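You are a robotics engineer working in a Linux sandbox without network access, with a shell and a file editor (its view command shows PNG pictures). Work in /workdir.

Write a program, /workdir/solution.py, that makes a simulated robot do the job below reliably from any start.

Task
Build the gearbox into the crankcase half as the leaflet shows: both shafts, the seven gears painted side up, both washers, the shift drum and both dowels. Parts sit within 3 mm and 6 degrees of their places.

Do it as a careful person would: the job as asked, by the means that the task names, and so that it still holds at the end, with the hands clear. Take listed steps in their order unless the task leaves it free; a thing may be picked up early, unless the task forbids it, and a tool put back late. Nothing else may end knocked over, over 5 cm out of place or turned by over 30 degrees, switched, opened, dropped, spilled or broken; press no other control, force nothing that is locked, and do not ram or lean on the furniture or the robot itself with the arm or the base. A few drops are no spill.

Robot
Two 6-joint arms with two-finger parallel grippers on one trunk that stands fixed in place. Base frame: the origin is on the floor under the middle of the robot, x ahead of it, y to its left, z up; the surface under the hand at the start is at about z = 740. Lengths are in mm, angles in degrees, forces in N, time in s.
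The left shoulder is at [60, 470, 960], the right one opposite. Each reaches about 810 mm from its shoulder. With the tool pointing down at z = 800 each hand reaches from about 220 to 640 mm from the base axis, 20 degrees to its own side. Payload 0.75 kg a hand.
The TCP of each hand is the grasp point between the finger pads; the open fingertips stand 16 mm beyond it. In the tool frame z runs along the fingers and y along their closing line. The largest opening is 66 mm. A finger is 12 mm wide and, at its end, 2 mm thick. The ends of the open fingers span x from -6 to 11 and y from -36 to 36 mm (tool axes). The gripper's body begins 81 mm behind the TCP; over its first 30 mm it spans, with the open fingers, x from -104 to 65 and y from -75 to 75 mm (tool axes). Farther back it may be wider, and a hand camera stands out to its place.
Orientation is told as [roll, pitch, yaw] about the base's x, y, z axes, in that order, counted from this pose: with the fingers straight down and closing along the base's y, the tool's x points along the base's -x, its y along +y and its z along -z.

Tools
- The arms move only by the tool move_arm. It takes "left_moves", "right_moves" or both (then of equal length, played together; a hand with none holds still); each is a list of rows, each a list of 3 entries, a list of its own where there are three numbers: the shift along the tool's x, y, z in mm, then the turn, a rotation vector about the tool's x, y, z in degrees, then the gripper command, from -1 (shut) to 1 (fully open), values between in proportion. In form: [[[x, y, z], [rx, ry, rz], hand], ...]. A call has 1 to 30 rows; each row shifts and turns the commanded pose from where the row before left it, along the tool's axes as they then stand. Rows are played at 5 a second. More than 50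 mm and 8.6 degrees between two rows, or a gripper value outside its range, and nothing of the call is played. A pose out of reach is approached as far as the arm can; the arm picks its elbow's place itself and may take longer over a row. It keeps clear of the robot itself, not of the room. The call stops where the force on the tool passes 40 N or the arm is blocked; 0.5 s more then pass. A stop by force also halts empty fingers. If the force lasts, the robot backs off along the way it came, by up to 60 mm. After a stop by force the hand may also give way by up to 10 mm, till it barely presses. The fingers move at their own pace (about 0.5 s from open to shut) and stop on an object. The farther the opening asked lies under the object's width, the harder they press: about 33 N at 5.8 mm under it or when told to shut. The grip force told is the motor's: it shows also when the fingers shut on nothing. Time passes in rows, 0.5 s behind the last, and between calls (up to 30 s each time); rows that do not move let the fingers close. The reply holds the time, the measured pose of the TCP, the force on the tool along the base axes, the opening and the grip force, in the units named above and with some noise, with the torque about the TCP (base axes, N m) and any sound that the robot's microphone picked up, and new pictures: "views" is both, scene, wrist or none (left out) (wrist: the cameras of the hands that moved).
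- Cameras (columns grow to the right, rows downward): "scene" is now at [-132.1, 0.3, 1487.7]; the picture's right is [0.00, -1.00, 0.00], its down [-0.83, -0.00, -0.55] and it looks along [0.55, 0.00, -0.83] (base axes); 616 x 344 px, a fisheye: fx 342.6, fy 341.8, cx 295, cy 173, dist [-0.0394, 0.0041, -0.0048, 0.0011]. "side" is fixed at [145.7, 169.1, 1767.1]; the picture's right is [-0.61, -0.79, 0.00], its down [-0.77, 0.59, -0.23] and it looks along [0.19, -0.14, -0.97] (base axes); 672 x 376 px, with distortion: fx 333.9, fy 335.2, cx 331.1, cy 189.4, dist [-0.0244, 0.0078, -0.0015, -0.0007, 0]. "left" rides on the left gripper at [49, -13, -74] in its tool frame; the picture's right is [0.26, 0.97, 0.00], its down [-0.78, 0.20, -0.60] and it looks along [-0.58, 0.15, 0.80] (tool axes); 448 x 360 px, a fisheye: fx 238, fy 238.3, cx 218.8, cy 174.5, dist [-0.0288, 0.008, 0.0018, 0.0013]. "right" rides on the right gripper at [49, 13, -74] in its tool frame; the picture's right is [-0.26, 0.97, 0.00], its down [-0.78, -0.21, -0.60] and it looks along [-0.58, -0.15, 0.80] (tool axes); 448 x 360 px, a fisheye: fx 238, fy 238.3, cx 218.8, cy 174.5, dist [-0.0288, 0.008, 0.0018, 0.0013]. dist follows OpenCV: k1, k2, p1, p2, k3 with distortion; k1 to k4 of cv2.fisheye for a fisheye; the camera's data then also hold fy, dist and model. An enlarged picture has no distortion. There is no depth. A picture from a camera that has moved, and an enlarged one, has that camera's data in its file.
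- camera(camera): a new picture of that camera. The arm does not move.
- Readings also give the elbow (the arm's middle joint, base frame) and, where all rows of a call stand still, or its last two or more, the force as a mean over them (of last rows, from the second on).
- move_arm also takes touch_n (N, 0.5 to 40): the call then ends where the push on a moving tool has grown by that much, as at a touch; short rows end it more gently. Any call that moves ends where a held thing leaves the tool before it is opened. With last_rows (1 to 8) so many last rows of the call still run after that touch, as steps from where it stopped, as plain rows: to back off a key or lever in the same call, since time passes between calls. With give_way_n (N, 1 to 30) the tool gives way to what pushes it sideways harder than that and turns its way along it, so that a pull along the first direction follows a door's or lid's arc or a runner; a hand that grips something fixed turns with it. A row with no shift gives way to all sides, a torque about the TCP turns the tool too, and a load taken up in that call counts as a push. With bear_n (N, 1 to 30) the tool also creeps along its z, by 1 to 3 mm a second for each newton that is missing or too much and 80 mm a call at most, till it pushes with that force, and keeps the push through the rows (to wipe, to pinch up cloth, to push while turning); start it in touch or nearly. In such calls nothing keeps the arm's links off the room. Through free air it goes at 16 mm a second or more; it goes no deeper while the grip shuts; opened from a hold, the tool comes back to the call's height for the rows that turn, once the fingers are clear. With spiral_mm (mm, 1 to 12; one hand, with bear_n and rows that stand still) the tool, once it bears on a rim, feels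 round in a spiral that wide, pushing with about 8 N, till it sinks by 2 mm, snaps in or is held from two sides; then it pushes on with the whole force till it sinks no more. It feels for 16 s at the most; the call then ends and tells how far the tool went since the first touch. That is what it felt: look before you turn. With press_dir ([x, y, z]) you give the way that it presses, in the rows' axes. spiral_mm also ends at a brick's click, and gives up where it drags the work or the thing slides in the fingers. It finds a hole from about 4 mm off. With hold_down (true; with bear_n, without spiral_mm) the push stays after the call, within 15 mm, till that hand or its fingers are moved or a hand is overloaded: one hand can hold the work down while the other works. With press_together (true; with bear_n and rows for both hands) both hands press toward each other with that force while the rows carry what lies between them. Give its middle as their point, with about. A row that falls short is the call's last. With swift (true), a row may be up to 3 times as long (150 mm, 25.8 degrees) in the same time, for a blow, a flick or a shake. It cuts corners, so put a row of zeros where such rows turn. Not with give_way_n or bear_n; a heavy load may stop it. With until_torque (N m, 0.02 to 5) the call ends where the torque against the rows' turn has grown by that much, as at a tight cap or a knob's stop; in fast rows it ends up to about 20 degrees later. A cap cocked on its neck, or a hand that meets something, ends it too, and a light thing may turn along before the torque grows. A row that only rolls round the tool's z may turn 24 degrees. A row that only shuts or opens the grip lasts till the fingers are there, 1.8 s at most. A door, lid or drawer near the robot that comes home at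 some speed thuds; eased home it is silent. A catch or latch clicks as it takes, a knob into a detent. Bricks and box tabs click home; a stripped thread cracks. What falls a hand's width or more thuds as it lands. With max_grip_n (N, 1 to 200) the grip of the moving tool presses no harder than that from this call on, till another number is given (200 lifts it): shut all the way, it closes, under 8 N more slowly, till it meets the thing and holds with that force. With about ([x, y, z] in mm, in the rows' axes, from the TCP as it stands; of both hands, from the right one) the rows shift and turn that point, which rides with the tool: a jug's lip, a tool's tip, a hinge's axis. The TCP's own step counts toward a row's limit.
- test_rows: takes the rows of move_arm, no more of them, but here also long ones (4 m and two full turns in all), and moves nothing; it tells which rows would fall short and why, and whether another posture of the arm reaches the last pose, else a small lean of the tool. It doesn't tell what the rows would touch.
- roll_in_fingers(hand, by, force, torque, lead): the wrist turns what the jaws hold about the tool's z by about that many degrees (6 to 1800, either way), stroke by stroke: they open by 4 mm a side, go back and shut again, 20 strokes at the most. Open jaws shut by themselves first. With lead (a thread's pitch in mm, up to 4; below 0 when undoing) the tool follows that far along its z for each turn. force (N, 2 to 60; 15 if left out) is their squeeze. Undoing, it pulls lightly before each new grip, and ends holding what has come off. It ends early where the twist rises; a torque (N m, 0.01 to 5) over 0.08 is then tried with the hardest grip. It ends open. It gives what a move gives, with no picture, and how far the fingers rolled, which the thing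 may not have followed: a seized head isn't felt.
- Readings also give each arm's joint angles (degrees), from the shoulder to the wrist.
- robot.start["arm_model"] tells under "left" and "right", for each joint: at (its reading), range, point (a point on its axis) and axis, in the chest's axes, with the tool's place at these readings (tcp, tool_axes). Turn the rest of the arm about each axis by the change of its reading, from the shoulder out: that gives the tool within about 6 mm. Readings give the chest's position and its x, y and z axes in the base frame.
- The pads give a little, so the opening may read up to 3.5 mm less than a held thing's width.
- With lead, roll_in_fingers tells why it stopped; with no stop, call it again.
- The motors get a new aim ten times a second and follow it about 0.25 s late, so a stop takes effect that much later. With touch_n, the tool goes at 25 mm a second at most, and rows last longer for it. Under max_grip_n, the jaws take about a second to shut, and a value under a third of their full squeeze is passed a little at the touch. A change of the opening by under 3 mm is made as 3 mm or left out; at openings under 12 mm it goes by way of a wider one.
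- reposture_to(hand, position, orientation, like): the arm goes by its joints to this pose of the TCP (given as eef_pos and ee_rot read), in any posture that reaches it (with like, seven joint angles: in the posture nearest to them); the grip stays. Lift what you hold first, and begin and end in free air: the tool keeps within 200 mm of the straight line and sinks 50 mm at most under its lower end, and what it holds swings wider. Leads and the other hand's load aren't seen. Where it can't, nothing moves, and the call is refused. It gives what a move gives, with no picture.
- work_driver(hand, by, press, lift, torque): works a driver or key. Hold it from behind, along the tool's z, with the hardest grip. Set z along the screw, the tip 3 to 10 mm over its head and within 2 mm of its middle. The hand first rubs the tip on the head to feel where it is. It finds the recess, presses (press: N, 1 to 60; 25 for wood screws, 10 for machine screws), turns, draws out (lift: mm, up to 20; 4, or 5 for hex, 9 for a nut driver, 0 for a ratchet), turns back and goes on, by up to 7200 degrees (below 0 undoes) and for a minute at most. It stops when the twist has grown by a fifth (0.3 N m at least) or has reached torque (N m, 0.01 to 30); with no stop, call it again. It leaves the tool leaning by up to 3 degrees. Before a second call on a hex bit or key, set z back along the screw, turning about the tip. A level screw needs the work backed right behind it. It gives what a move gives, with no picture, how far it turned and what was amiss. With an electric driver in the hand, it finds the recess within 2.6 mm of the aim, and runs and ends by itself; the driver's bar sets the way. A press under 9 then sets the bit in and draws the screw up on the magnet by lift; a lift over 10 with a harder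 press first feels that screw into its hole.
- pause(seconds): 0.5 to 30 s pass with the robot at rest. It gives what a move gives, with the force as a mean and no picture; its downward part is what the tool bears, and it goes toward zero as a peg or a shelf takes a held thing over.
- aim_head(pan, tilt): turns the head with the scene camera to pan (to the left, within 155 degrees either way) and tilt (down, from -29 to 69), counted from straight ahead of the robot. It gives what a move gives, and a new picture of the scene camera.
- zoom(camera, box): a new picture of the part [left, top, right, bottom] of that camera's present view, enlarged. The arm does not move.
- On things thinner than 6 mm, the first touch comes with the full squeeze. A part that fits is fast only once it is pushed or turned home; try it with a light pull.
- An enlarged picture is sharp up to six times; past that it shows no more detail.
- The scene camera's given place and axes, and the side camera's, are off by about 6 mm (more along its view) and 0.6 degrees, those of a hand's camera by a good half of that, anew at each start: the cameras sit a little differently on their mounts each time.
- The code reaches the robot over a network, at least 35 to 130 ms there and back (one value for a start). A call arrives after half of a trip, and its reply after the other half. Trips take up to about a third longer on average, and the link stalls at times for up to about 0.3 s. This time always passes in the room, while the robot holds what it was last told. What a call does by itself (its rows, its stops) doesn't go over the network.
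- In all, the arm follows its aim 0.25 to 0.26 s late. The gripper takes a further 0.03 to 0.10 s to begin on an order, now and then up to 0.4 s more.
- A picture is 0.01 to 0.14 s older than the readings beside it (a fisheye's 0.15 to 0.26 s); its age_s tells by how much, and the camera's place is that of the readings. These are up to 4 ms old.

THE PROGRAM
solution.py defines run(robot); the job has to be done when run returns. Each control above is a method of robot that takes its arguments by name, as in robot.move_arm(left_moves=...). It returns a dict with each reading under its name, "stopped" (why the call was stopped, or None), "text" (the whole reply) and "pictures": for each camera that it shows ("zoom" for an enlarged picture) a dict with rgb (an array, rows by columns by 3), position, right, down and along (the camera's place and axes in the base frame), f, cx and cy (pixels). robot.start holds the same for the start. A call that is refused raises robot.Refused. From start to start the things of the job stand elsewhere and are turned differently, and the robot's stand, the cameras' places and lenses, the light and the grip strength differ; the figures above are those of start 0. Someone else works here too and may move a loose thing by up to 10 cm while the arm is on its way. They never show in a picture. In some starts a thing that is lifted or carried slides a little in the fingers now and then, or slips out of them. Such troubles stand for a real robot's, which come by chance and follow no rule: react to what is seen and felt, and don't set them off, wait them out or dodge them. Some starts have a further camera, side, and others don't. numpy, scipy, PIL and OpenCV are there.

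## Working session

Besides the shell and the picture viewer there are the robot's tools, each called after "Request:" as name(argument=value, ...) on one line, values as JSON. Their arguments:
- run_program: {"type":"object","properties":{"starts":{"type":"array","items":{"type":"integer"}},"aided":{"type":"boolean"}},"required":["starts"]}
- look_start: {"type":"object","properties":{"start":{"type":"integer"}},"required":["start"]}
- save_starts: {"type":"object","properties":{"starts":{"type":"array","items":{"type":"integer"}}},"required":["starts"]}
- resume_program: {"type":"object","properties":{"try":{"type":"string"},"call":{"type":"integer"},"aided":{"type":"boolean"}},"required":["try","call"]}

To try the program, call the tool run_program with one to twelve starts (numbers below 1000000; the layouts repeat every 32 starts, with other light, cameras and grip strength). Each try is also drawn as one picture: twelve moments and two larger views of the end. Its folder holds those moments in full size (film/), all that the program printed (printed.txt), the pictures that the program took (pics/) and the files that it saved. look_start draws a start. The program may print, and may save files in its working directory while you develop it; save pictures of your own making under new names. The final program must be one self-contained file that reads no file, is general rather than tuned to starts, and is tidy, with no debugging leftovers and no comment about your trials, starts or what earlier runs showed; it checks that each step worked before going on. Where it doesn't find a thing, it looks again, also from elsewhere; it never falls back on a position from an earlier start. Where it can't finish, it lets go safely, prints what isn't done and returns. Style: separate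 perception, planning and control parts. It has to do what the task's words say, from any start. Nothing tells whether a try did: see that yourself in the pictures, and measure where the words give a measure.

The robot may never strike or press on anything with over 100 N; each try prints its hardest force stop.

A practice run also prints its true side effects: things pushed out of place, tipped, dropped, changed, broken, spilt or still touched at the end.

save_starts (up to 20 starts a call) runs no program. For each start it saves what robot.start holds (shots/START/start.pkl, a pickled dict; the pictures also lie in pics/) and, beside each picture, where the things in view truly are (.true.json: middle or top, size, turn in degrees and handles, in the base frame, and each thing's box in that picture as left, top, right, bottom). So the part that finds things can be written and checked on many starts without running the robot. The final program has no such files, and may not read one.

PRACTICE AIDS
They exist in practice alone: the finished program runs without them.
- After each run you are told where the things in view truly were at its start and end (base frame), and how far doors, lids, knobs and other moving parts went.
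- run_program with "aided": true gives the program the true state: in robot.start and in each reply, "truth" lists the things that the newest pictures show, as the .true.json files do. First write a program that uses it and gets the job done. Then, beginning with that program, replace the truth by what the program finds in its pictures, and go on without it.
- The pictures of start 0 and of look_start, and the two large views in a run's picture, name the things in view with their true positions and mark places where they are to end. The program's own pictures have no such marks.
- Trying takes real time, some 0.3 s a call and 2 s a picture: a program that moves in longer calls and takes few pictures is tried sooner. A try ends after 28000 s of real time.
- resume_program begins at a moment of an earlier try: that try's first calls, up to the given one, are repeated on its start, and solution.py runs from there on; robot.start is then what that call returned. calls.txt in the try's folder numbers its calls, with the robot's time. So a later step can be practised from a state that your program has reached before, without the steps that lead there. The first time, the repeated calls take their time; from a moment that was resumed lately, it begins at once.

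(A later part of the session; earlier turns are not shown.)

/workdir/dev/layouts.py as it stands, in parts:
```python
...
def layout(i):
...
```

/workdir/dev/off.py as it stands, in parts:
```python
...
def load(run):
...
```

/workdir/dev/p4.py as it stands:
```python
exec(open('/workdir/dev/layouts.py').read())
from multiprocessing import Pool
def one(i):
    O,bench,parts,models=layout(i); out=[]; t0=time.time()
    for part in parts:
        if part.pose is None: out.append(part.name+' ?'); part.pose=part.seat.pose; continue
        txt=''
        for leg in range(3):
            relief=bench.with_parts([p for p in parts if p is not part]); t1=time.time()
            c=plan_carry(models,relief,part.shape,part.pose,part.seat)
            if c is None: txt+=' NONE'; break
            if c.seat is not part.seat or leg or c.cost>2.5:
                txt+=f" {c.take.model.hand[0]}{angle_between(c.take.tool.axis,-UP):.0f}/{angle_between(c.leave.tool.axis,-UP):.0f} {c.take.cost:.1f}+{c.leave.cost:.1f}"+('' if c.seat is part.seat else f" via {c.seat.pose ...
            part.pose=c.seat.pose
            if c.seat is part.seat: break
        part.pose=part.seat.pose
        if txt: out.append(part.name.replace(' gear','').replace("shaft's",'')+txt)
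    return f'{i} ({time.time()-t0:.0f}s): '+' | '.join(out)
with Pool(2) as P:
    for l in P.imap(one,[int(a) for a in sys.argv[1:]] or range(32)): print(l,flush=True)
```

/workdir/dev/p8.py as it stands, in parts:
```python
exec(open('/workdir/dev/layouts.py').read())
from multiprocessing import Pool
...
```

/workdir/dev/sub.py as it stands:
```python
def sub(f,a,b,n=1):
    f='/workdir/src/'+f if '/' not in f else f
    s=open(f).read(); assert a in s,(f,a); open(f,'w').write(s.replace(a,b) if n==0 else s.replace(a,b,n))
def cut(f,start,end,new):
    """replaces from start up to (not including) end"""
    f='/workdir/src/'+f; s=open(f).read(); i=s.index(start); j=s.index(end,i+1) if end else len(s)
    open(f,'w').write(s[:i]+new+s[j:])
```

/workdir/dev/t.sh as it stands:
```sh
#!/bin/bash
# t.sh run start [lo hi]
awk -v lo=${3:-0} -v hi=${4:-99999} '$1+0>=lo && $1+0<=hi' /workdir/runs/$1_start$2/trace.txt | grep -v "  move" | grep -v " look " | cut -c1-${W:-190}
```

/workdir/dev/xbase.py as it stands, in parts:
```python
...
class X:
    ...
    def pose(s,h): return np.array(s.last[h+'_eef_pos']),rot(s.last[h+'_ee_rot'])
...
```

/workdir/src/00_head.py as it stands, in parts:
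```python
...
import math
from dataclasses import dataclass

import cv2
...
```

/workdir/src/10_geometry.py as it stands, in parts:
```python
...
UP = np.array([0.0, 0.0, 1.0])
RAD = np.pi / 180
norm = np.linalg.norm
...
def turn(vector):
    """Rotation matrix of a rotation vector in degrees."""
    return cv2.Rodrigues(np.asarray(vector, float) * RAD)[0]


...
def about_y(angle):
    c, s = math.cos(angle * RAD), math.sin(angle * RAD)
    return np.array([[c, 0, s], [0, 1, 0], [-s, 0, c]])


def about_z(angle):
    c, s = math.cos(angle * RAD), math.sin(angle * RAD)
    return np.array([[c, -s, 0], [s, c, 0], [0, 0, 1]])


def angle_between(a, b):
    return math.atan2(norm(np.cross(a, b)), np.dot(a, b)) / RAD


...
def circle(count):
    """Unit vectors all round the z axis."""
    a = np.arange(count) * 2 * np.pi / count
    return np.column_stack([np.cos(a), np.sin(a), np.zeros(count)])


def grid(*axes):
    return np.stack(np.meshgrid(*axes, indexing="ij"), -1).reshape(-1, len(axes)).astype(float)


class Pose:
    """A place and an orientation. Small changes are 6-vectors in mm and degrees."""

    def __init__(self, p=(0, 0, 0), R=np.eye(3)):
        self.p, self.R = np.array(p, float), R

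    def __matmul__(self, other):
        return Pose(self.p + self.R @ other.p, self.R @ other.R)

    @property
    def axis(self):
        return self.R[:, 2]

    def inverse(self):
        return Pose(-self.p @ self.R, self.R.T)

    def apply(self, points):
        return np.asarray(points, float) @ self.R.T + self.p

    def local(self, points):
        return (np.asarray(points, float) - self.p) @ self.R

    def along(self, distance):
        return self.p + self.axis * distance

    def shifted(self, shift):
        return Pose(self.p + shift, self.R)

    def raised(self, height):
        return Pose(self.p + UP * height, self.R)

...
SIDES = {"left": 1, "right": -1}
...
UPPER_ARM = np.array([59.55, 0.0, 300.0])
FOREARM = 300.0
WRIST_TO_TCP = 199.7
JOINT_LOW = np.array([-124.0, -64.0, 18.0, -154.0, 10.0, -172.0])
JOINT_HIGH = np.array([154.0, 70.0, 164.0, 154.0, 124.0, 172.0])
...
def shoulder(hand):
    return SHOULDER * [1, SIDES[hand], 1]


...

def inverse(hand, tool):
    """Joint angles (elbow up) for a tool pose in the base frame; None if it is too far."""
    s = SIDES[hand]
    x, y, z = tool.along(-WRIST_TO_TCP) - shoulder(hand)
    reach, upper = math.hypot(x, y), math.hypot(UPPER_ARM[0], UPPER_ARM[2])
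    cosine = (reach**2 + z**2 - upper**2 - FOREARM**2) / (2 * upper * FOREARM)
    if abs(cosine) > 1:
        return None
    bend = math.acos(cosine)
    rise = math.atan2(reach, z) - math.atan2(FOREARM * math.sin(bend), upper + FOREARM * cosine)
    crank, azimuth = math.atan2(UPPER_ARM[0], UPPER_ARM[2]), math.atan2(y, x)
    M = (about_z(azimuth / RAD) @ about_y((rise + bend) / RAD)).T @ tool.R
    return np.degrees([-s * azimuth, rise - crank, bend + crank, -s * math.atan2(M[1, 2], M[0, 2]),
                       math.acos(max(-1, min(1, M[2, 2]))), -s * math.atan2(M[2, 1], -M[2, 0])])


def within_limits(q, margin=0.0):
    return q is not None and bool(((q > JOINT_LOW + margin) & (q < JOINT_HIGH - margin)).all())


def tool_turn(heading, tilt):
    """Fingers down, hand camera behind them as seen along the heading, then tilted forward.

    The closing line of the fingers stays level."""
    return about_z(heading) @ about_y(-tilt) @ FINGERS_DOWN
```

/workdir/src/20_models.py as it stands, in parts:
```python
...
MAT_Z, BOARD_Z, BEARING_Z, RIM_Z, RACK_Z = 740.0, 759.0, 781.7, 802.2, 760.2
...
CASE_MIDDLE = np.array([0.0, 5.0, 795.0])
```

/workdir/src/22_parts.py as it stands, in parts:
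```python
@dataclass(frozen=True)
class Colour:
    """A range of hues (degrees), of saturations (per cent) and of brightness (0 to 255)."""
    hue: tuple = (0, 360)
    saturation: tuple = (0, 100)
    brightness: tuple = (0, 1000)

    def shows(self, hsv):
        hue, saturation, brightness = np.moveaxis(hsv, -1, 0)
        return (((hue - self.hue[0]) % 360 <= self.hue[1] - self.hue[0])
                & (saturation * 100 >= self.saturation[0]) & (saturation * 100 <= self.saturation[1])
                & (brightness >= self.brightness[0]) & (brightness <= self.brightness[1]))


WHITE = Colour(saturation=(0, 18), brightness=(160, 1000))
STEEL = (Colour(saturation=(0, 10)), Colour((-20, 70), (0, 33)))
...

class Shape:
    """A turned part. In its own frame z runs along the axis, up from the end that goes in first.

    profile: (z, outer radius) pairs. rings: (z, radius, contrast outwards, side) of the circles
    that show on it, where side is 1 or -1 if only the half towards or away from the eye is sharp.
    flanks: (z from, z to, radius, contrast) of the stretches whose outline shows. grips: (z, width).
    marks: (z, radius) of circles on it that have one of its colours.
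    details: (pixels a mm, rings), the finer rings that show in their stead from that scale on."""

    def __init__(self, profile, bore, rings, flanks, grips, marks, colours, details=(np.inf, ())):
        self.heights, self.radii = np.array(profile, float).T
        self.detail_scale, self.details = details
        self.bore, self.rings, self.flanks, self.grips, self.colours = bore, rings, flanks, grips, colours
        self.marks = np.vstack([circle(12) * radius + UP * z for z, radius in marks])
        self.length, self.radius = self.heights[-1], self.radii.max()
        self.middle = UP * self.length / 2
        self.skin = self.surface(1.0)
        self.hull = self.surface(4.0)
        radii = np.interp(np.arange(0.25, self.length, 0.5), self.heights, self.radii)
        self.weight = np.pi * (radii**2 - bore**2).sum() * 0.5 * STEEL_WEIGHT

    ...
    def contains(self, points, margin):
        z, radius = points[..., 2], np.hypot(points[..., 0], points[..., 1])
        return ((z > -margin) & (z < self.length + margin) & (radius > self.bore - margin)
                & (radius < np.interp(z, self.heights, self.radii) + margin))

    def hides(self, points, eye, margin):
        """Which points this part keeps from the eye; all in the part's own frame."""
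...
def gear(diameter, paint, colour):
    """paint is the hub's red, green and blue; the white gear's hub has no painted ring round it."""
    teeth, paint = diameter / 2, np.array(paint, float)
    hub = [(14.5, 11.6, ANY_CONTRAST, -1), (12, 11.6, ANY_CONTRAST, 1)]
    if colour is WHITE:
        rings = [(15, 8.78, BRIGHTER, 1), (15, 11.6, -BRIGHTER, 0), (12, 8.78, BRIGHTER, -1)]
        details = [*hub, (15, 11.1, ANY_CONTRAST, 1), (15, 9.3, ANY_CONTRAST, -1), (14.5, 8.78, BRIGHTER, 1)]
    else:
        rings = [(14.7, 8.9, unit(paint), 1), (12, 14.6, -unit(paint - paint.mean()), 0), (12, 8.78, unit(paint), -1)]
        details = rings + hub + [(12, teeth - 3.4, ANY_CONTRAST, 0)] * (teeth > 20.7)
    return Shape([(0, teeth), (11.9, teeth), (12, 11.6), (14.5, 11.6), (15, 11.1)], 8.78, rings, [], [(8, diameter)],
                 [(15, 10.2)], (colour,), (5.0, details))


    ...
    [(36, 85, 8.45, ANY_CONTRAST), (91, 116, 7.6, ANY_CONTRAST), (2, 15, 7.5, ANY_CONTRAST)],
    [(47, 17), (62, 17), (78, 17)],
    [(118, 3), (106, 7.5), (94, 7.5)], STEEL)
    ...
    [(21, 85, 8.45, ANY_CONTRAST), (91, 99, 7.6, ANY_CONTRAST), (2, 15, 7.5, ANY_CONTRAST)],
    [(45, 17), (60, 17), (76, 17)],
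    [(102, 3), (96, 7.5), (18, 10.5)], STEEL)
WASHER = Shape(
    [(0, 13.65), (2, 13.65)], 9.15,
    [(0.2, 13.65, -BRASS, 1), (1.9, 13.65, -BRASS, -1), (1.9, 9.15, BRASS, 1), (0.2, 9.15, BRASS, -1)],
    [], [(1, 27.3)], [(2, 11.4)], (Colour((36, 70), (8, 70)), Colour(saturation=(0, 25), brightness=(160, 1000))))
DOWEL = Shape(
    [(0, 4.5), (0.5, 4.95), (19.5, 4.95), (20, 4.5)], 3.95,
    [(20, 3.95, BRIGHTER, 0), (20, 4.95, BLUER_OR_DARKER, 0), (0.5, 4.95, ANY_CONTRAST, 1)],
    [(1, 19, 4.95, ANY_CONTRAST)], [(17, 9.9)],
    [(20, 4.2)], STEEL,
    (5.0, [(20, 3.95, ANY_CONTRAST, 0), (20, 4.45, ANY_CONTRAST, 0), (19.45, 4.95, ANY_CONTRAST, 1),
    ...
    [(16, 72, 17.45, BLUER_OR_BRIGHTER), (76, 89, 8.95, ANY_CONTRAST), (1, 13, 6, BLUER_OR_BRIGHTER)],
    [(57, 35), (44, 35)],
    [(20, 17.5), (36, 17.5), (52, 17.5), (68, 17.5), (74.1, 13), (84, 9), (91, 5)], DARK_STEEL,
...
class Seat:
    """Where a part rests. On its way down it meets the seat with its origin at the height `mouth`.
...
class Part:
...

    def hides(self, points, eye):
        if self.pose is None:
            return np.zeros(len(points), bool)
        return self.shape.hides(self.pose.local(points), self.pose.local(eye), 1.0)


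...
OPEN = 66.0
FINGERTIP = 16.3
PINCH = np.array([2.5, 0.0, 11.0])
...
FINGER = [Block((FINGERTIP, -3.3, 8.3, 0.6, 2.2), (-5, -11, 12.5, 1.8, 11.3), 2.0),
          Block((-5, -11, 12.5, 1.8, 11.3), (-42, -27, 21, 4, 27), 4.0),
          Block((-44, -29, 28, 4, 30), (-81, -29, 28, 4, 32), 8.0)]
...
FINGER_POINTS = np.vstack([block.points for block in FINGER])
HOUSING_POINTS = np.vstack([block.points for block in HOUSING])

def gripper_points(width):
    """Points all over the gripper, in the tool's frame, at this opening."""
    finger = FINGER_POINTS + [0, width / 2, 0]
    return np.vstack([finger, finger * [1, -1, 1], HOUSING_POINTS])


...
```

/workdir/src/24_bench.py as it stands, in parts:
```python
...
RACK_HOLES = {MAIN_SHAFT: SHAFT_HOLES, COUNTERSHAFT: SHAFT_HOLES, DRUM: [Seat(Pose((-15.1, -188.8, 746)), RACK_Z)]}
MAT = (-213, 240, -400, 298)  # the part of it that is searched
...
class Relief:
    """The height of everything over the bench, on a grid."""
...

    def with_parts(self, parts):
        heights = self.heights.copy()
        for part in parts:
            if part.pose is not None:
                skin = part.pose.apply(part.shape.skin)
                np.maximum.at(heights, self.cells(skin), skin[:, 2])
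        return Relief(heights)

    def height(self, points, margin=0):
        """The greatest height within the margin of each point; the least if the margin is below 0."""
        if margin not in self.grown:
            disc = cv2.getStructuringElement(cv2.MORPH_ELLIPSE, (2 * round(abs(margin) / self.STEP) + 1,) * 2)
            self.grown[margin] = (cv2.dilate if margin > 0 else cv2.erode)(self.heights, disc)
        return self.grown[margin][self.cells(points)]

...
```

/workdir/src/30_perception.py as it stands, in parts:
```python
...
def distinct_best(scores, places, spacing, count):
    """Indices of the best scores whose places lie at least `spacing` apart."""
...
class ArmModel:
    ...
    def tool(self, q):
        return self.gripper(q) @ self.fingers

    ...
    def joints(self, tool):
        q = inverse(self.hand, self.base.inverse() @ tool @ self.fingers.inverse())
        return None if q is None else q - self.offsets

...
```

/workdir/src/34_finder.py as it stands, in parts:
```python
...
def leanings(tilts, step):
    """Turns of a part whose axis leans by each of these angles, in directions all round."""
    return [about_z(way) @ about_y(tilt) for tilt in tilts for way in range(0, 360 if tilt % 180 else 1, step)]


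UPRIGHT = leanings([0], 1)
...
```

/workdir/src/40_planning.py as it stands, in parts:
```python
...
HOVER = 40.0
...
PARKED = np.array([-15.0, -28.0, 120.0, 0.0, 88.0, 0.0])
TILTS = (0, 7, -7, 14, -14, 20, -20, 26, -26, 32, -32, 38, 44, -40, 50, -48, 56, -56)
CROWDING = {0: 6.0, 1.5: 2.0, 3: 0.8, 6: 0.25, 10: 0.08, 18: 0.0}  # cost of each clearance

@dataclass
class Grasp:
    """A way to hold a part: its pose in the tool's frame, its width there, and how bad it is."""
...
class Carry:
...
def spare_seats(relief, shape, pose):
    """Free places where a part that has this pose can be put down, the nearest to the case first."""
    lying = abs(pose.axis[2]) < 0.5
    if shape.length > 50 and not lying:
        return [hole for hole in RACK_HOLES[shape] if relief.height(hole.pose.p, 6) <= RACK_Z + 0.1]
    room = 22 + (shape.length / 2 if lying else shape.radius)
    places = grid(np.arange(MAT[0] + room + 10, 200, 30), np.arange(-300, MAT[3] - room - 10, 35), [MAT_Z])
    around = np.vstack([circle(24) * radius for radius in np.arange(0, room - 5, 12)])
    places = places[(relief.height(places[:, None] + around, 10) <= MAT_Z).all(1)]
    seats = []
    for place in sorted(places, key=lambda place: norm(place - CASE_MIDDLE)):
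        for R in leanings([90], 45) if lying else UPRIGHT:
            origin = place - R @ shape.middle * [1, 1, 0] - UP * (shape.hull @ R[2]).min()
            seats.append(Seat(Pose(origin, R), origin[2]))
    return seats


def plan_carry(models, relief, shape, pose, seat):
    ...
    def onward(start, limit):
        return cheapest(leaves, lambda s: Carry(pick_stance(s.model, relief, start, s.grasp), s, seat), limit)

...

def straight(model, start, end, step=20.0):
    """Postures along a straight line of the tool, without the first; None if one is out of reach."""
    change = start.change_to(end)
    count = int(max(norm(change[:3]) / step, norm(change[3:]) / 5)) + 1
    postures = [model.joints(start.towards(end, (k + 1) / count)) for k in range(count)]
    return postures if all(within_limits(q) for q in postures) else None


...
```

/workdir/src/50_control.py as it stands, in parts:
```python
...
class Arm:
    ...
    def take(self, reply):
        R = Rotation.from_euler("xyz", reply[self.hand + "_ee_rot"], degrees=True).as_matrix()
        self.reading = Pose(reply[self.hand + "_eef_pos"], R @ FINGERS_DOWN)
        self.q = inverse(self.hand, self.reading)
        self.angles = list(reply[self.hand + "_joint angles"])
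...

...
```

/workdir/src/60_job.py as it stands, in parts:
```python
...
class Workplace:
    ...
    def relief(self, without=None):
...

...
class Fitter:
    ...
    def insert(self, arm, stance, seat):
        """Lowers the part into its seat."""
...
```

```bash
cd /workdir; dev/t.sh 017 38 0 40 | grep -v sighting | grep "found"; awk '$1+0>=468 && $1+0<=486' runs/017_start38/trace.txt | cut -c1-170; grep -h " measure " runs/01[67]*/trace.txt | awk '{for(i=3;i<=NF;i++) if($i ~ /^[0-9]+$/){ printf "%s %s %.2f %s\n",$3,$(i-1),$(i+2)/($(i+3)+8),$(i+4); break}}' | awk '$3<0.55 || $4<0.45' | sort | tr '\n' ';'
```

```text
  14 found main shaft [  85.  -188.8  744. ] [0. 0. 1.]
  14 found countershaft [  35.  -238.8  744. ] [0. 0. 1.]
  14 found red gear [ 91.59 267.18 740.03] [-0. -0.  1.]
  14 found yellow gear [ -5.96 210.23 740.14] [0.01 0.   1.  ]
  14 found green gear [-159.09   25.02  740.14] [0.01 0.   1.  ]
  14 found blue gear [-98.87 232.4  740.08] [0. 0. 1.]
  14 found white gear [ 59.95 177.63 740.03] [0. 0. 1.]
  14 found orange gear [-151.82  169.15  740.03] [0. 0. 1.]
  14 found purple gear [-130.78  -95.45  740.13] [ 0.01 -0.    1.  ]
  14 found shift drum [-180.47 -171.53  740.05] [-0.01  0.    1.  ]
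  14 found countershaft's washer [-177.37 -249.39  740.04] [ 0. -0.  1.]
  14 found main shaft's washer [-130.5  -167.24  740.02] [ 0. -0.  1.]
  14 found left dowel [-177.11  -32.74  740.03] [ 0.01 -0.    1.  ]
  14 found right dowel [-107.19 -298.05  740.  ] [-0. -0.  1.]
 468     move 1 [  0.19 -37.35 864.79] miss [-0.72 -0.75 -1.6 ] F [1.4 1.6 5. ] lead [-0.02  0.01 -0.67  0.06  0.32 -0.25] w 26.1
 468 down 1.6 [-1.19 -1.34 -1.62] [1.4 1.6 5. ]
 470     move 4 [  0.8  -37.03 901.28] miss [-0.51 -0.32  3.1 ] F [-11.7 -12.8  -3.2] lead [-0.01 -1.11 -0.45  0.02 -0.02  0.06] w 33.1
 472 look right 279 301 [-0.27  0.78  0.32 -0.13 -0.04 -0.04]
 473 seated countershaft's washer 39 49 0.58 [-0.84  0.08  0.94] [-0.  0.  1.]
 473 plan main shaft's washer right 2.2 0.1 lean 0 0 ('via', array([-137.35,  -20.  ,  740.  ]))
 474     move 10 [-133.03 -164.84  798.11] miss [ 0.05 -2.41 -1.78] F [1.4 1.5 3.5] lead [ 0.02 -0.28  0.29 -0.26 -0.39  0.02] w 66.0
 475 look right 21 21 [-2.63  2.59 -0.6  -0.38 -0.11 -2.49]
 476 measure main shaft's washer 87 87 73 88 0.9 [-130.97 -167.03  739.74] [ 0. -0.  1.] moved [-0.47  0.21 -0.28]
 477     move 1 [-132.69 -167.74  776.81] miss [-1.08  0.25 -0.98] F [-0.1  1.4  3.7] lead [-0.13 -0.16  0.12 -0.01 -0.24 -0.13] w 41.0
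 478     move 1 [-133.56 -167.89  763.99] miss [ 0.01  0.68 -0.95] F [1.1 1.3 3.5] lead [ 0.21  0.01 -0.09  0.01 -0.18  0.24] w 41.0
 479     move 1 [-134.36 -167.76  762.9 ] miss [ 0.93  0.7  -1.41] F [-6.  -9.7  7.5] lead [ 0.08  0.23 -0.76  0.18 -0.27 -0.03] w 41.2
 480     move 1 [-134.17 -167.56  762.9 ] miss [ 0.72  0.52 -2.51] F [-6.4 -6.5 11.7] lead [-0.1   0.43 -0.64 -0.04 -0.44 -0.26] w 41.6
 481     move 1 [-134.07 -167.45  762.81] miss [ 0.63  0.41 -2.41] F [-7.8 -8.8 15.4] lead [-0.12  0.59 -0.58  0.09 -0.34 -0.35] w 41.6
 482     move 1 [-134.07 -167.53  762.83] miss [-0.    0.08 -0.01] F [2.1 1.6 5.8] lead [-0.02 -1.04 -0.23  0.15 -0.08 -0.32] w 41.4
 482 at part 6.8 [ 0.59  0.54 -6.79] [2.1 1.6 5.8]
 482 TROUBLE main shaft's washer the fingers met something on their way down
 483     move 9 [-135.63 -168.27  856.42] miss [1.56 0.74 4.88] F [ 0.5 -1.3 -6.1] lead [-0.15 -2.39 -0.81  0.11  0.38 -0.56] w 41.0
 484 comb [-133.   -210.    753.25] 440 225 0.0027231857610262866 right
 485     move 3 [-100.89 -192.26  955.67] miss [ 0.49 -0.17  2.94] F [-5.7 -4.1 -2.8] lead [-0.25 -0.75 -0.62 -0.02  0.15 -0.1 ] w 66.0
 486 look right 238 263 [ 0.58  0.32  0.37 -0.14  0.06  0.02]
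blue gear 0.00 0.0;blue gear 0.02 0.0;green gear 0.20 0.45;left dowel 0.29 0.2;left dowel 0.50 0.8;left dowel 0.54 0.55;main washer 0.26 0.58;main washer 0.38 0.4;main washer 0.42 0.4;main washer 0.42 0.4;main washer 0.43 0.45;main washer 0.43 0.47;main washer 0.46 0.47;main washer 0.47 0.42;main washer 0.47 0.89;main washer 0.48 0.44;red gear 0.10 0.0;right dowel 0.04 0.0;right dowel 0.18 0.0;right dowel 0.19 0.0;right dowel 0.19 0.0;right dowel 0.20 0.0;right dowel 0.20 0.0;right dowel 0.22 0.0;right dowel 0.22 0.0;right dowel 0.23 0.0;right dowel 0.24 0.0;shift drum 0.17 0.07;shift drum 0.28 0.83;shift drum 0.43 0.68;shift drum 0.46 0.7;shift drum 0.48 0.72;
```

```bash
cd /workdir; python3 - <<'E'
import sys; sys.path.insert(0,'dev')
from sub import *
G='10_geometry.py'
sub(G,'''    """A place and an orientation. Small changes are 6-vectors in mm and degrees."""''','''    """A place and an orientation, or a row of them. Small changes are 6-vectors in mm and degrees."""''')
sub(G,'''        return Pose(self.p + self.R @ other.p, self.R @ other.R)

    @property
    def axis(self):
        return self.R[:, 2]
''','''        return Pose(self.p + (self.R @ other.p[..., None])[..., 0], self.R @ other.R)

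    def __getitem__(self, index):
        return Pose(self.p[index], self.R[index])

    @property
    def axis(self):
        return self.R[..., 2]
''')
sub(G,'''        return Pose(self.p + UP * height, self.R)''','''        return Pose(self.p + np.multiply.outer(height, UP), self.R)''')
cut(G,'def inverse(hand, tool):','def tool_turn','''def inverse(hand, tool):
    """Joint angles (elbow up) for a tool pose in the base frame. If it is too far, they pass the limits."""
    s = SIDES[hand]
    x, y, z = (tool.along(-WRIST_TO_TCP) - shoulder(hand)).T
    reach, upper = np.hypot(x, y), norm(UPPER_ARM)
    bend = np.arccos(np.clip((reach**2 + z**2 - upper**2 - FOREARM**2) / (2 * upper * FOREARM), -1, 1))
    rise = np.arctan2(reach, z) - np.arctan2(FOREARM * np.sin(bend), upper + FOREARM * np.cos(bend))
    crank, azimuth = math.atan2(UPPER_ARM[0], UPPER_ARM[2]), np.arctan2(y, x)
    forearm = Rotation.from_euler("ZY", np.stack([azimuth, rise + bend], -1)).as_matrix()
    xs, ys, zs = (forearm.swapaxes(-1, -2) @ tool.R).T
    return np.degrees([-s * azimuth, rise - crank, bend + crank, -s * np.arctan2(zs[1], zs[0]),
                       np.arccos(np.clip(zs[2], -1, 1)), -s * np.arctan2(ys[2], -xs[2])]).T


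def within_limits(q, margin=0.0):
    return ((q > JOINT_LOW + margin) & (q < JOINT_HIGH - margin)).all(-1)


''')
sub('30_perception.py','''        q = inverse(self.hand, self.base.inverse() @ tool @ self.fingers.inverse())
        return None if q is None else q - self.offsets''','''        return inverse(self.hand, self.base.inverse() @ tool @ self.fingers.inverse()) - self.offsets''')

P='22_parts.py'
sub(P,'''class Shape:
''','''@dataclass(frozen=True)
class Grip:
    """A place to pinch a part: the height on it, its width there, and how bad the place is.

    For a thin rim, the fingertips are first set down on what lies at the height `ledge`.
    gaps are the openings to try on the way there, on each side."""
    height: float
    width: float
    cost: float = 0.0
    ledge: float = None
    gaps: tuple = (7, 3.5)


class Shape:
''')
sub(P,''' of the stretches whose outline shows. grips: (z, width).''',''' of the stretches whose outline shows.''')
sub(P,'''    return Shape([(0, teeth), (11.9, teeth), (12, 11.6), (14.5, 11.6), (15, 11.1)], 8.78, rings, [], [(8, diameter)],
''','''    grips = [Grip(8, diameter), Grip(12, diameter, 2.0)] + [Grip(13, 23.2, 3.0, 12, (3,))] * (teeth > 16)
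    return Shape([(0, teeth), (11.9, teeth), (12, 11.6), (14.5, 11.6), (15, 11.1)], 8.78, rings, [], grips,
''')
sub(P,'[(47, 17), (62, 17), (78, 17)]','[Grip(47, 17), Grip(62, 17, 0.2), Grip(78, 17, 0.4)]')
sub(P,'[(45, 17), (60, 17), (76, 17)]','[Grip(45, 17), Grip(60, 17, 0.2), Grip(76, 17, 0.4)]')
sub(P,'[(1, 27.3)]','[Grip(1, 27.3, ledge=0)]')
sub(P,'[(17, 9.9)]','[Grip(17, 9.9), Grip(20.5, 9.9, 2.0)]')
sub(P,'[(57, 35), (44, 35)]','[Grip(57, 35), Grip(44, 35, 0.2)]')
sub(P,'''        self.middle = UP * self.length / 2
''','''        self.middle = UP * self.length / 2
        self.slender = self.length > 2 * self.radius
''')
cut(P,'def gripper_points(width):','@dataclass\nclass Fingers','''@lru_cache(200)
def gripper_points(width, closing_to=OPEN):
    """Points all over the gripper at this opening, and on its fingertips as they close (tool frame)."""
    finger = np.vstack([FINGER_POINTS + [0, width / 2, 0],
                        *(FINGER[0].points[::2] + [0, y, 0] for y in np.arange(closing_to / 2, width / 2, 2.5))])
    return np.vstack([finger, finger * [1, -1, 1], HOUSING_POINTS])


''')
sub('00_head.py','from dataclasses import dataclass\n','from dataclasses import dataclass, replace\nfrom functools import lru_cache\n')

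B='24_bench.py'
cut(B,'    def height(self, points, margin=0):','    def hides(self, points, eye):','''    def widened(self, margin):
        """The greatest height within the margin of each cell; the least if the margin is below 0."""
        if margin not in self.grown:
            disc = cv2.getStructuringElement(cv2.MORPH_ELLIPSE, (2 * round(abs(margin) / self.STEP) + 1,) * 2)
            self.grown[margin] = (cv2.dilate if margin > 0 else cv2.erode)(self.heights, disc)
        return self.grown[margin]

    def height(self, points, margin=0):
        return self.widened(margin)[self.cells(points)]

    def clearance(self, points, wariness):
        """The widest margin that all these points keep; -1 if one of them touches.

        wariness is the share of the margin that each point has to keep downwards as well."""
        kept, cells = -1, self.cells(points)
        for margin in self.MARGINS:
            if (points[:, 2] - wariness * margin < self.widened(margin)[cells] - 0.3).any():
                break
            kept = margin
        return kept

''')
cut(B,'    def with_parts(self, parts):','    def widened','''    def with_points(self, points):
        heights = self.heights.copy()
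        np.maximum.at(heights, self.cells(points), points[:, 2])
        return Relief(heights)

    def with_parts(self, parts):
        skins = [part.pose.apply(part.shape.skin) for part in parts if part.pose is not None]
        return self.with_points(np.vstack([np.zeros((0, 3)), *skins]))

''')

L='40_planning.py'
cut(L,'TILTS = (','def straight(model','''TILTS = (0, 7, -7, 14, -14, 20, -20, 26, -26, 32, -32, 38, -36, 44, -42, 50, -48, 56, -56)
SPINS = Pose(np.zeros((72, 3)), np.array([about_z(angle) for angle in range(0, 360, 5)]))
CROWDING = {0: 7.0, 1.5: 3.0, 3: 1.0, 6: 0.25, 10: 0.08, 18: 0.0}  # cost of each clearance
AWKWARD = 1.5  # ways to take a part that cost this much more are tried only where the usual ones are poor


@dataclass
class Grasp:
    """A way to hold a part: its pose in the tool's frame, and how bad that is.

    The part is taken up with the closing line tipped by `roll`; it rights itself in the grip."""
    shape: Shape
    grip: Grip
    held: Pose
    cost: float = 0.0
    roll: float = 0.0


@dataclass
class Stance:
    """A pose of the tool at a part, the opening to come or go with, and how bad they are."""
    model: ArmModel
    grasp: Grasp
    tool: Pose
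    opening: float
    cost: float


@dataclass
class Carry:
    """A plan to take a part up and to leave it in a seat. onward is the cost of what is left to do then."""
    take: Stance
    leave: Stance
    seat: Seat
    onward: float = 0.0

    @property
    def cost(self):
        return self.take.grasp.cost + self.take.cost + self.leave.cost + self.onward


def cost_of(option):
    return option.cost if option else np.inf


def tip_depth(tilt):
    """How far the lowest corner of a fingertip lies under the pinch."""
    return (FINGERTIP - PINCH[2]) * math.cos(tilt * RAD) + 5.8 * abs(math.sin(tilt * RAD))


def grasps(shape):
    """The ways to hold a part. The tilt is that of the tool to the part's axis."""
    for tilt, grip in product(TILTS + (70, -70, 90, -90) * shape.slender, shape.grips):
        R = tool_turn(0, tilt).T
        if grip.ledge is None:
            held = Pose(PINCH - R[:, 2] * max(grip.height, tip_depth(tilt) + 1.2), R)
            cost = grip.cost
        else:
            held = Pose(PINCH - R[:, 2] * (grip.ledge + tip_depth(tilt)) + [np.clip(tilt / 5, -3, 3), 0, 0], R)
            cost = grip.cost + (tilt / 20) ** 2
        if not shape.contains(held.local(HOUSING_POINTS), 6).any():
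            yield Grasp(shape, grip, held, cost)
            for offset in (-3, 3) * (shape is DOWEL):
                yield Grasp(shape, grip, held.shifted([offset, 0, 0]), cost + AWKWARD)
            for roll in (-20, -10, 10, 20):
                if grip.ledge is None and not shape.length > 50 and grip.width * abs(roll) * RAD < 7.5 - grip.cost:
                    yield Grasp(shape, grip, held, cost + AWKWARD + (roll / 14) ** 2, roll)


def gripper_clearance(relief, tool, opening, width):
    points = gripper_points(opening, width)
    return relief.clearance(tool.apply(points), np.clip((FINGERTIP - 6 - points[:, 2]) / 40, 0, 1))


def strain(q):
    """A cost that grows towards the joints' limits."""
    cramped = np.maximum(0, 1 - np.minimum(q - JOINT_LOW, JOINT_HIGH - q) / 16)
    stretched = np.maximum(0, 52 - q[..., 2]) / 22
    return (cramped**2).sum(-1) * 1.2 + stretched**2 + (q[..., 3] / 90) ** 2 + (q[..., 5] / 300) ** 2


def tools_round(pose, held):
    """The tool's poses all round the axis of a part that has this pose and is held like this."""
    level = np.cross(UP, pose.axis)
    level = pose.R.T @ (level if norm(level) > 0.05 else [0, 1, 0])
    closing = held.R[1]
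    spin = (math.atan2(level[1], level[0]) - math.atan2(closing[1], closing[0])) / RAD
    return pose @ Pose(R=about_z(spin)) @ SPINS @ held.inverse()


def best_stance(model, relief, grasp, tools, rise, gaps, near):
    """The best of these poses of the tool for an arm. It must also reach `rise` higher.

    gaps are the openings to try, on each side. near is a pose that it should not turn far from."""
    postures = np.array([model.joints(tools.raised(height)) for height in (0, rise)])
    lean, roll = np.arccos(np.clip(-tools.axis[:, 2], -1, 1)) / RAD, np.abs(tools.R[:, 2, 1])
    costs = strain(postures).mean(0) + (lean / 34) ** 2 + 4 * roll
    if near:
        costs += np.minimum(1, Rotation.from_matrix(tools.R @ near.R.T).magnitude() / RAD / 30)
    usable = np.flatnonzero(within_limits(postures, 1.5).all(0) & (lean < 63) & (roll < 0.6))
    best = None
    for k, (rank, gap) in product(usable[np.argsort(costs[usable])], enumerate(gaps)):
        cost, opening = costs[k] + 0.4 * rank, min(OPEN, grasp.grip.width + 2 * gap)
        if cost < cost_of(best):
            cost += CROWDING.get(gripper_clearance(relief, tools[k], opening, grasp.grip.width), np.inf)
            if cost < cost_of(best):
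                best = Stance(model, grasp, tools[k], opening, cost)
    return best


def height_over_pinch(pose, grasp):
    """How far a part that has this pose and is held like this stands above the pinch."""
    return max(0, pose.apply(grasp.shape.hull)[:, 2].max() - pose.apply(grasp.held.local(PINCH))[2])


def pick_stance(model, relief, pose, grasp, near=None):
    """The best stance for taking a part up. The fingertips stay above what the part rests on."""
    rolled = Pose(PINCH, turn([grasp.roll, 0, 0])) @ Pose(-PINCH)
    tools = tools_round(pose, grasp.held) @ rolled
    if grasp.grip.ledge is None:
        tips = grid([-3.3, 8.3], np.array([-1, 1]) * (grasp.grip.width / 2 + 6), [FINGERTIP])
        lowest = tools.p[:, 2] + (tools.R[:, 2] @ tips.T).min(1)
        tools = tools.raised(np.clip(pose.apply(grasp.shape.hull)[:, 2].min() + 1 - lowest, 0, 4.5))
    stance = best_stance(model, relief, grasp, tools, height_over_pinch(pose, grasp) + HOVER, grasp.grip.gaps, near)
    if stance and grasp.shape is WASHER and pose.axis[2] > 0.99 and relief.height(pose.p, -10) > pose.p[2] - 2:
        stance.cost += (angle_between(stance.tool.axis, -UP) / 5) ** 2
    return stance


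def seat_stance(model, relief, seat, grasp, near=None):
    """The best stance for leaving a part in a seat.

    It may be let go of a little above its place, or on its way down a shaft. A washer may go on at a slant."""
    drops = {d: d / 20 for d in (0, 4, 10, 20, 35, 50) if d <= seat.depth - 10} if seat.carrier else {0: 0, 2: 1, 4: 3}
    slants = (0, 7, -7, 14, -14) if grasp.shape is WASHER else (0,)
    best = None
    for extra, drop, slant in sorted((drops[d] + (s / 12) ** 2, d, s) for d, s in product(drops, slants)):
        if extra < cost_of(best):
            tools = tools_round(seat.pose.raised(drop), Pose(grasp.held.p, about_y(slant) @ grasp.held.R))
            stance = best_stance(model, relief, grasp, tools, seat.depth - drop + 25, (3,), near)
            if cost_of(stance) + extra < cost_of(best):
                best = replace(stance, cost=stance.cost + extra)
    return best


def ranked(stances):
    return sorted(filter(None, stances), key=lambda stance: stance.cost + stance.grasp.cost)


def cheapest(stances, complete, limit):
    """The cheapest carry, under a limit, that complete(stance) makes of one of these ranked stances."""
    best = None
    for stance in stances:
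        if stance.cost + stance.grasp.cost < min(limit, cost_of(best)):
            carry = complete(stance)
            if carry.take and carry.leave and carry.cost < min(limit, cost_of(best)):
                best = carry
    return best


def spare_seats(relief, shape, pose):
    """Free places where a part that has this pose can be put down, the nearest to the case first."""
    seats = [hole for hole in RACK_HOLES.get(shape, []) if relief.height(hole.pose.p, 6) <= RACK_Z + 0.1]
    lying = shape.slender and abs(pose.axis[2]) < 0.7
    if seats and not lying or shape.length > 50 and not lying:
        return seats
    room = 22 + (shape.length / 2 if lying else shape.radius)
    places = grid(np.arange(MAT[0] + room + 10, 200, 30), np.arange(-300, MAT[3] - room - 10, 35), [MAT_Z])
    around = np.vstack([circle(24) * radius for radius in np.arange(0, room - 5, 12)])
    places = places[(relief.height(places[:, None] + around, 10) <= MAT_Z).all(1)]
    for place in sorted(places, key=lambda place: norm(place - CASE_MIDDLE)):
        for R in leanings([90], 45) if lying else UPRIGHT:
            origin = place - R @ shape.middle * [1, 1, 0] - UP * (shape.hull @ R[2]).min()
            seats.append(Seat(Pose(origin, R), origin[2]))
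    return seats


def plan_aside(takes, relief, seats, onward, limit=np.inf):
    """The cheapest carry from one of these ranked stances to one of these seats.

    onward(pose, limit) tells the cost of what is left to do with the part in that pose."""
    best = None
    for seat in seats if takes else []:
        limit, least = min(limit, cost_of(best) - 0.5), takes[0].cost + takes[0].grasp.cost
        rest = onward(seat.pose, limit - least)
        if least + rest < limit:
            best = cheapest(takes, lambda s: Carry(s, seat_stance(s.model, relief, seat, s.grasp), seat, rest),
                            min(limit, least + rest + 5)) or best
    return best


def plan_carry(models, relief, shape, pose, seat):
    """The next carry on a part's way to its seat: straight there, or to where another grasp can take over."""
    def straight_there(start, limit):
        return cheapest(leaves, lambda s: Carry(pick_stance(s.model, relief, start, s.grasp), s, seat), limit)

    def by_relay(start, limit):
        return 1.5 + cost_of(straight_there(start, min(limit - 1.5, leaves[0].cost + 4)))

    options, leaves, takes, best = list(product(models, grasps(shape))), [], [], None
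    for awkward in (False, True):
        batch = [(model, grasp) for model, grasp in options if (grasp.cost >= AWKWARD) == awkward]
        leaves = ranked(leaves + [seat_stance(model, relief, seat, grasp) for model, grasp in batch
                                  if not grasp.grip.ledge])
        best = straight_there(pose, np.inf)
        if leaves and cost_of(best) > leaves[0].cost + 2.5:
            takes = ranked(takes + [pick_stance(model, relief, pose, grasp) for model, grasp in batch])
            best = plan_aside(takes, relief, spare_seats(relief, shape, pose), by_relay, cost_of(best)) or best
        if leaves and cost_of(best) < leaves[0].cost + 4:
            break
    return best


''')
sub('00_head.py','from functools import lru_cache\n','from functools import lru_cache\nfrom itertools import product\n')
sub(L,'    return postures if all(within_limits(q) for q in postures) else None','    return postures if within_limits(np.array(postures)).all() else None')
s=open('dev/p4.py').read()
s=s.replace("""{c.take.cost:.1f}+{c.leave.cost:.1f}\"""","""{c.take.cost:.1f}+{c.leave.cost:.1f}\"+(f" [h{c.take.grasp.grip.height} r{c.take.grasp.roll} g{c.take.grasp.cost:.1f}]" if c.take.grasp.cost>=1.5 else '')""").replace("c.cost>2.5","c.cost>3.5").replace("if c.seat is not part.seat or leg or","if c.take.cost>1.5 or c.leave.cost>2.5 or time.time()-t1>6 or")
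open('dev/p4.py','w').write(s)
E
export OMP_NUM_THREADS=1; time python3 dev/p4.py 0 5 10 12 23 29 31 21 11 14 26 4 25 6 18 1
```

```text
multiprocessing.pool.RemoteTraceback: 
"""
Traceback (most recent call last):
  File "/workdir/dev/p4.py", line 10, in one
    c=plan_carry(models,relief,part.shape,part.pose,part.seat)
  File "<string>", line 1457, in plan_carry
  File "<string>", line 1310, in grasps
TypeError: can't multiply sequence by non-int of type 'numpy.bool'
"""

The above exception was the direct cause of the following exception:

Traceback (most recent call last):
  File "/workdir/dev/p4.py", line 20, in <module>
    for l in P.imap(one,[int(a) for a in sys.argv[1:]] or range(32)): print(l,flush=True)
             ~~~~~~^^^^^^^^^^^^^^^^^^^^^^^^^^^^^^^^^^^^^^^^^^^^^^^^^
TypeError: can't multiply sequence by non-int of type 'numpy.bool'

real	0m0.892s
user	0m0.627s
sys	0m0.166s
```

```bash
cd /workdir; sed -i 's/self.slender = self.length > 2 \* self.radius/self.slender = bool(self.length > 2 * self.radius)/' src/22_parts.py; export OMP_NUM_THREADS=1; time python3 dev/p4.py 0 5 10 12 23 29 31 21 11 14 26 4 25 6 18 1
```

```text
0 (14s): 
5 (16s): blue l22/20 2.3+0.7 [h8 r10 g2.0] | main  washer r0/0 0.3+0.1 via [-137.  -20.] (1s)
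10 (30s): orange l20/20 2.6+0.4 [h13 r0.0 g4.0] via [-134.   15.] (7s) | left dowel r32/32 2.9+1.1 [h17 r0.0 g1.5]
12 (14s): counter washer r0/14 0.3+2.7 | shift drum NONE
23 (18s): red l26/26 1.3+0.7 via [ 57. 190.] (3s) r26/26 2.7+0.8 | main  washer r0/0 7.3+1.0
29 (17s): counter washer r0/14 0.0+2.7 | main  washer r10/21 1.5+2.2 | left dowel l32/26 6.3+0.7 [h20.5 r20 g5.5]
31 (17s): counter washer r0/14 0.1+2.7 | left dowel r7/7 1.1+0.0 [h20.5 r0.0 g3.5] via [-146.   15.] (8s)
21 (14s): red l50/50 3.0+3.4 | yellow l50/50 2.8+3.2 | green l50/50 2.8+3.6
11 (15s): red l44/44 2.4+3.1 | yellow l0/0 0.0+0.0 via [ -6. 190.] (2s)
14 (14s): red l44/44 2.2+3.1 | yellow l0/0 0.0+0.0 via [ 24. 190.] (2s) r26/26 2.2+0.8
26 (10s): red l26/26 1.2+0.6 via [-153.   50.] (1s) | white l14/14 0.2+0.2 via [-138.   50.] (1s) r26/26 0.6+3.6 | counter washer r0/14 0.1+2.9 | main  washer r7/21 2.2+3.2
4 (15s): shift drum r40/50 2.4+2.6
25 (11s): red l20/20 0.4+0.5 via [-153.  225.] (2s) r32/32 2.2+1.0 | main  washer r0/14 0.1+2.6 | shift drum r34/56 1.5+3.2
6 (16s): counter washer r32/25 49.6+2.1 [h1 r0.0 g2.6] | main  washer r0/0 0.1+0.1 via [-137.  -20.] (2s)
18 (8s): counter washer r7/7 3.0+1.1 | main  washer r0/14 0.0+2.6
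1 (12s): red l38/38 1.6+2.8
real	2m4.052s
user	3m58.454s
sys	0m0.538s
```

```bash
cd /workdir; cat > dev/p9.py <<'E'
exec(open('/workdir/dev/layouts.py').read())
i,name=sys.argv[1].split(':'); O,bench,parts,models=layout(int(i)); part=[p for p in parts if p.name==name][0]; k=parts.index(part)
print(part.pose.p,part.pose.axis)
for stage in ('start','turn'):
    if stage=='turn':
        for p in parts[:k]: p.pose=p.seat.pose
    relief=bench.with_parts([p for p in parts if p is not part]); res=[]
    for m,g in product(models,grasps(part.shape)):
        tilt=round(angle_between(g.held.axis,-UP)*np.sign(g.held.axis[0])); tools=tools_round(part.pose,g.held); q=m.joints(tools)
        for j in np.flatnonzero(within_limits(q,1.5)):
            P=gripper_points(g.grip.width+7); W=tools[j].apply(P); d=relief.height(W,1.5)-W[:,2]; a=d.argmax()
            res.append((round(d[a],1),m.hand,tilt,g.grip.height,'lean',round(angle_between(tools[j].axis,-UP)),'roll',round(tools[j].R[2,1],2),bool(within_limits(m.joints(tools[j].raised(57)),1.5)),P[a].round(),W[a].round(),q[j].round()))
    res.sort(key=lambda r:r[0]); print(stage,len(res))
    for r in res[:5]: print('  ',*r)
    print([ (s.model.hand,round(s.cost,1)) for s in ranked(pick_stance(m,relief,part.pose,g) for m,g in product(models,grasps(part.shape)))][:5], len(spare_seats(relief,part.shape,part.pose)))
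E
python3 dev/p9.py "12:shift drum"; python3 - <<'E'
import pickle,glob,json
for f in glob.glob('/workdir/shots/12/pics/*.true.json'):
    for t in json.load(open(f))['things']:
        if 'drum' in t['name']: print(f,t)
E
```

```text
[ 102.84 -100.25  757.  ] [ 0.99 -0.12  0.  ]
start 0
[] 1
turn 0
[] 1
/workdir/shots/12/pics/000_side.true.json {'name': 'shift drum', 'centre': [613.0, -72.0, 757.0], 'size': [35.0, 35.0, 91.0], 'yaw': -97.0, 'tilt': 90, 'foot_top_z': [734.0, 781.0], 'box': [414, 243, 452, 265]}
/workdir/shots/12/pics/000_scene.true.json {'name': 'shift drum', 'centre': [613.0, -72.0, 757.0], 'size': [35.0, 35.0, 91.0], 'yaw': -97.0, 'tilt': 90, 'foot_top_z': [734.0, 781.0], 'box': [201, 21, 219, 42]}
/workdir/shots/12/pics/000_right.true.json {'name': 'shift drum', 'centre': [613.0, -72.0, 757.0], 'size': [35.0, 35.0, 91.0], 'yaw': -97.0, 'tilt': 90, 'foot_top_z': [734.0, 781.0]}
/workdir/shots/12/pics/000_left.true.json {'name': 'shift drum', 'centre': [613.0, -72.0, 757.0], 'size': [35.0, 35.0, 91.0], 'yaw': -97.0, 'tilt': 90, 'foot_top_z': [734.0, 781.0]}
```

```bash
cd /workdir; python3 - <<'E'
import sys; sys.path.insert(0,'dev')
from sub import *
L='40_planning.py'
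cut(L,'    if seats and not lying or','def plan_aside','''    if shape.length > 50 and not lying:
        return seats
    places, free = grid(np.arange(-180, 200, 25), np.arange(-300, 270, 25), [MAT_Z]), []
    for R in leanings([90], 30) if lying else UPRIGHT:
        hull = (shape.hull[::3] - shape.middle) @ R.T
        under = places[:, None] + hull
        inside = (under[..., 0].min(1) > MAT[0] + 30) & (under[..., 1].max(1) < MAT[3] - 30)
        for place in places[inside & (relief.height(under, 22) <= MAT_Z).all(1)]:
            free.append(Pose(place - R @ shape.middle - UP * hull[:, 2].min(), R))
    free.sort(key=lambda pose: norm(pose.apply(shape.middle) - CASE_MIDDLE))
    return seats + [Seat(pose, pose.p[2]) for pose in free[::1 + len(free) // 120]]


''')
sub(L,'(70, -70, 90, -90) * shape.slender','LYING_TILTS * shape.slender')
sub(L,'SPINS = ','LYING_TILTS = (70, -70, 90, -90, 108, -108, 120, -120, 130, -130)\nSPINS = ')
sub(L,'''            held = Pose(PINCH - R[:, 2] * max(grip.height, tip_depth(tilt) + 1.2), R)''','''            held = Pose(PINCH - R[:, 2] * max(grip.height, tip_depth(tilt) + 1.2), R)''')
E
export OMP_NUM_THREADS=1; time python3 dev/p4.py 12 10 31 4 25 26
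```

```text
12 (26s): counter washer r0/14 0.3+2.7 | main  washer r0/0 0.0+0.3 via [-130.    0.] (1s) | shift drum r27/18 3.1+0.7 via [-176. -300.] (12s) r42/48 2.0+2.4
10 (22s): red l38/38 1.5+2.8 | orange l20/20 2.6+0.4 [h13 r0.0 g4.0] via [-130.    0.] (4s) | left dowel r32/32 2.9+1.1 [h17 r0.0 g1.5]
31 (23s): counter washer r0/14 0.1+2.7 | left dowel r7/7 1.1+0.1 [h20.5 r0.0 g3.5] via [-130.    0.] (13s)
4 (29s): shift drum r40/50 2.4+2.6
25 (23s): red l50/50 2.9+3.4 | white l7/7 0.0+0.1 via [-130.   75.] (1s) | main  washer r0/14 0.1+2.6 | shift drum r34/56 1.5+3.2
26 (15s): red l56/56 4.8+8.2 | white l14/14 0.2+0.2 via [-130.   50.] (2s) r26/26 0.6+3.6 | counter washer r0/14 0.1+2.9 | main  washer r7/21 2.2+3.2
real	1m10.924s
user	2m17.962s
sys	0m0.466s
```

```bash
cd /workdir; python3 - <<'E'
import sys; sys.path.insert(0,'dev')
from sub import *
L='40_planning.py'
sub(L,'grid(np.arange(-180, 200, 25), np.arange(-300, 270, 25), [MAT_Z])','grid(np.arange(-185, 200, 11), np.arange(-280, 270, 15), [MAT_Z])')
sub(L,'shape.hull[::3] - shape.middle','shape.hull[::5] - shape.middle')
sub(L,'''    free.sort(key=lambda pose: norm(pose.apply(shape.middle) - CASE_MIDDLE))
    return seats + [Seat(pose, pose.p[2]) for pose in free[::1 + len(free) // 120]]
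''','''    nearness = [-norm(pose.apply(shape.middle) - CASE_MIDDLE) for pose in free]
    ends = np.array([[*pose.apply(shape.middle), *pose.axis * 80] for pose in free])
    return seats + [Seat(free[k], free[k].p[2]) for k in distinct_best(nearness, ends, 28, 150)]
''')
E
export OMP_NUM_THREADS=1; time python3 dev/p4.py 12 10 21 4 25 26
```

```text
12 (22s): counter washer r0/14 0.3+2.7 | shift drum NONE
10 (27s): orange l20/20 2.6+0.4 [h13 r0.0 g4.0] via [-130.    5.] (6s) | left dowel r32/32 2.9+1.1 [h17 r0.0 g1.5]
21 (17s): red l50/50 3.0+3.4 | yellow l50/50 2.8+3.2 | green l50/50 2.8+3.6
4 (33s): shift drum r40/50 2.4+2.6
25 (31s): red l50/50 2.9+3.4 | white l7/7 0.0+0.1 via [-130.   65.] (2s) | main  washer r0/14 0.1+2.6 | shift drum r34/56 1.5+3.2
26 (13s): red l26/26 1.2+0.6 via [-141.   35.] (1s) | white l7/7 0.0+0.1 via [-163.   65.] (2s) r26/26 0.8+3.6 | counter washer r0/14 0.1+2.9 | main  washer r7/21 2.2+3.2
real	1m14.417s
user	2m22.575s
sys	0m0.406s
```

```bash
cd /workdir; python3 - <<'E'
import sys; sys.path.insert(0,'dev')
from sub import *
L='40_planning.py'
sub(L,'relief.height(under, 22)','relief.height(under, 18)')
sub(L,'''                            min(limit, least + rest + 5)) or best''','''                            limit) or best''')
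sub(L,'min(limit - 1.5, leaves[0].cost + 4)','min(limit - 1.5, leaves[0].cost + (12 if awkward else 4))')
sub(L,'''            takes = ranked(takes + [pick_stance(model, relief, pose, grasp) for model, grasp in batch])
''','''            takes = ranked(takes + [pick_stance(model, relief, pose, grasp) for model, grasp in batch])[:30]
''')
E
export OMP_NUM_THREADS=1; time python3 dev/p4.py 12 10 21 31 25 26
```

```text
12 (34s): counter washer r0/14 0.3+2.7 | main  washer r0/0 0.0+0.2 via [-119.  -25.] (1s) | shift drum r27/18 3.1+0.7 via [-152.  -10.] (13s) r34/56 1.5+3.3
10 (20s): orange l20/20 2.6+0.4 [h13 r0.0 g4.0] via [-130.    5.] (5s) | left dowel r32/32 2.9+1.1 [h17 r0.0 g1.5]
21 (17s): red l50/50 3.0+3.4 | yellow l50/50 2.8+3.2 | green l0/0 0.0+0.0 via [-152.  245.] (4s) r44/44 2.5+2.1
31 (23s): counter washer r0/14 0.1+2.7 | left dowel r7/7 1.1+0.1 [h20.5 r0.0 g3.5] via [-119.    5.] (12s)
25 (25s): red l20/20 0.4+0.5 via [-152.  230.] (2s) r38/38 1.9+1.6 | yellow l0/0 0.0+0.0 via [-119.  170.] (1s) r26/26 1.5+0.7 | white l7/7 0.0+0.2 via [-119.   65.] (1s) | main  washer r0/14 0.1+2.6 | shift drum r34/56 1.5+3.2
26 (12s): red l26/26 1.2+0.6 via [-141.   35.] (0s) | white l14/14 0.2+0.5 via [-119.   50.] (2s) r26/26 0.7+3.6 | counter washer r0/14 0.1+2.9 | main  washer r7/21 2.2+3.2
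real	1m9.647s
user	2m10.307s
sys	0m0.337s
```

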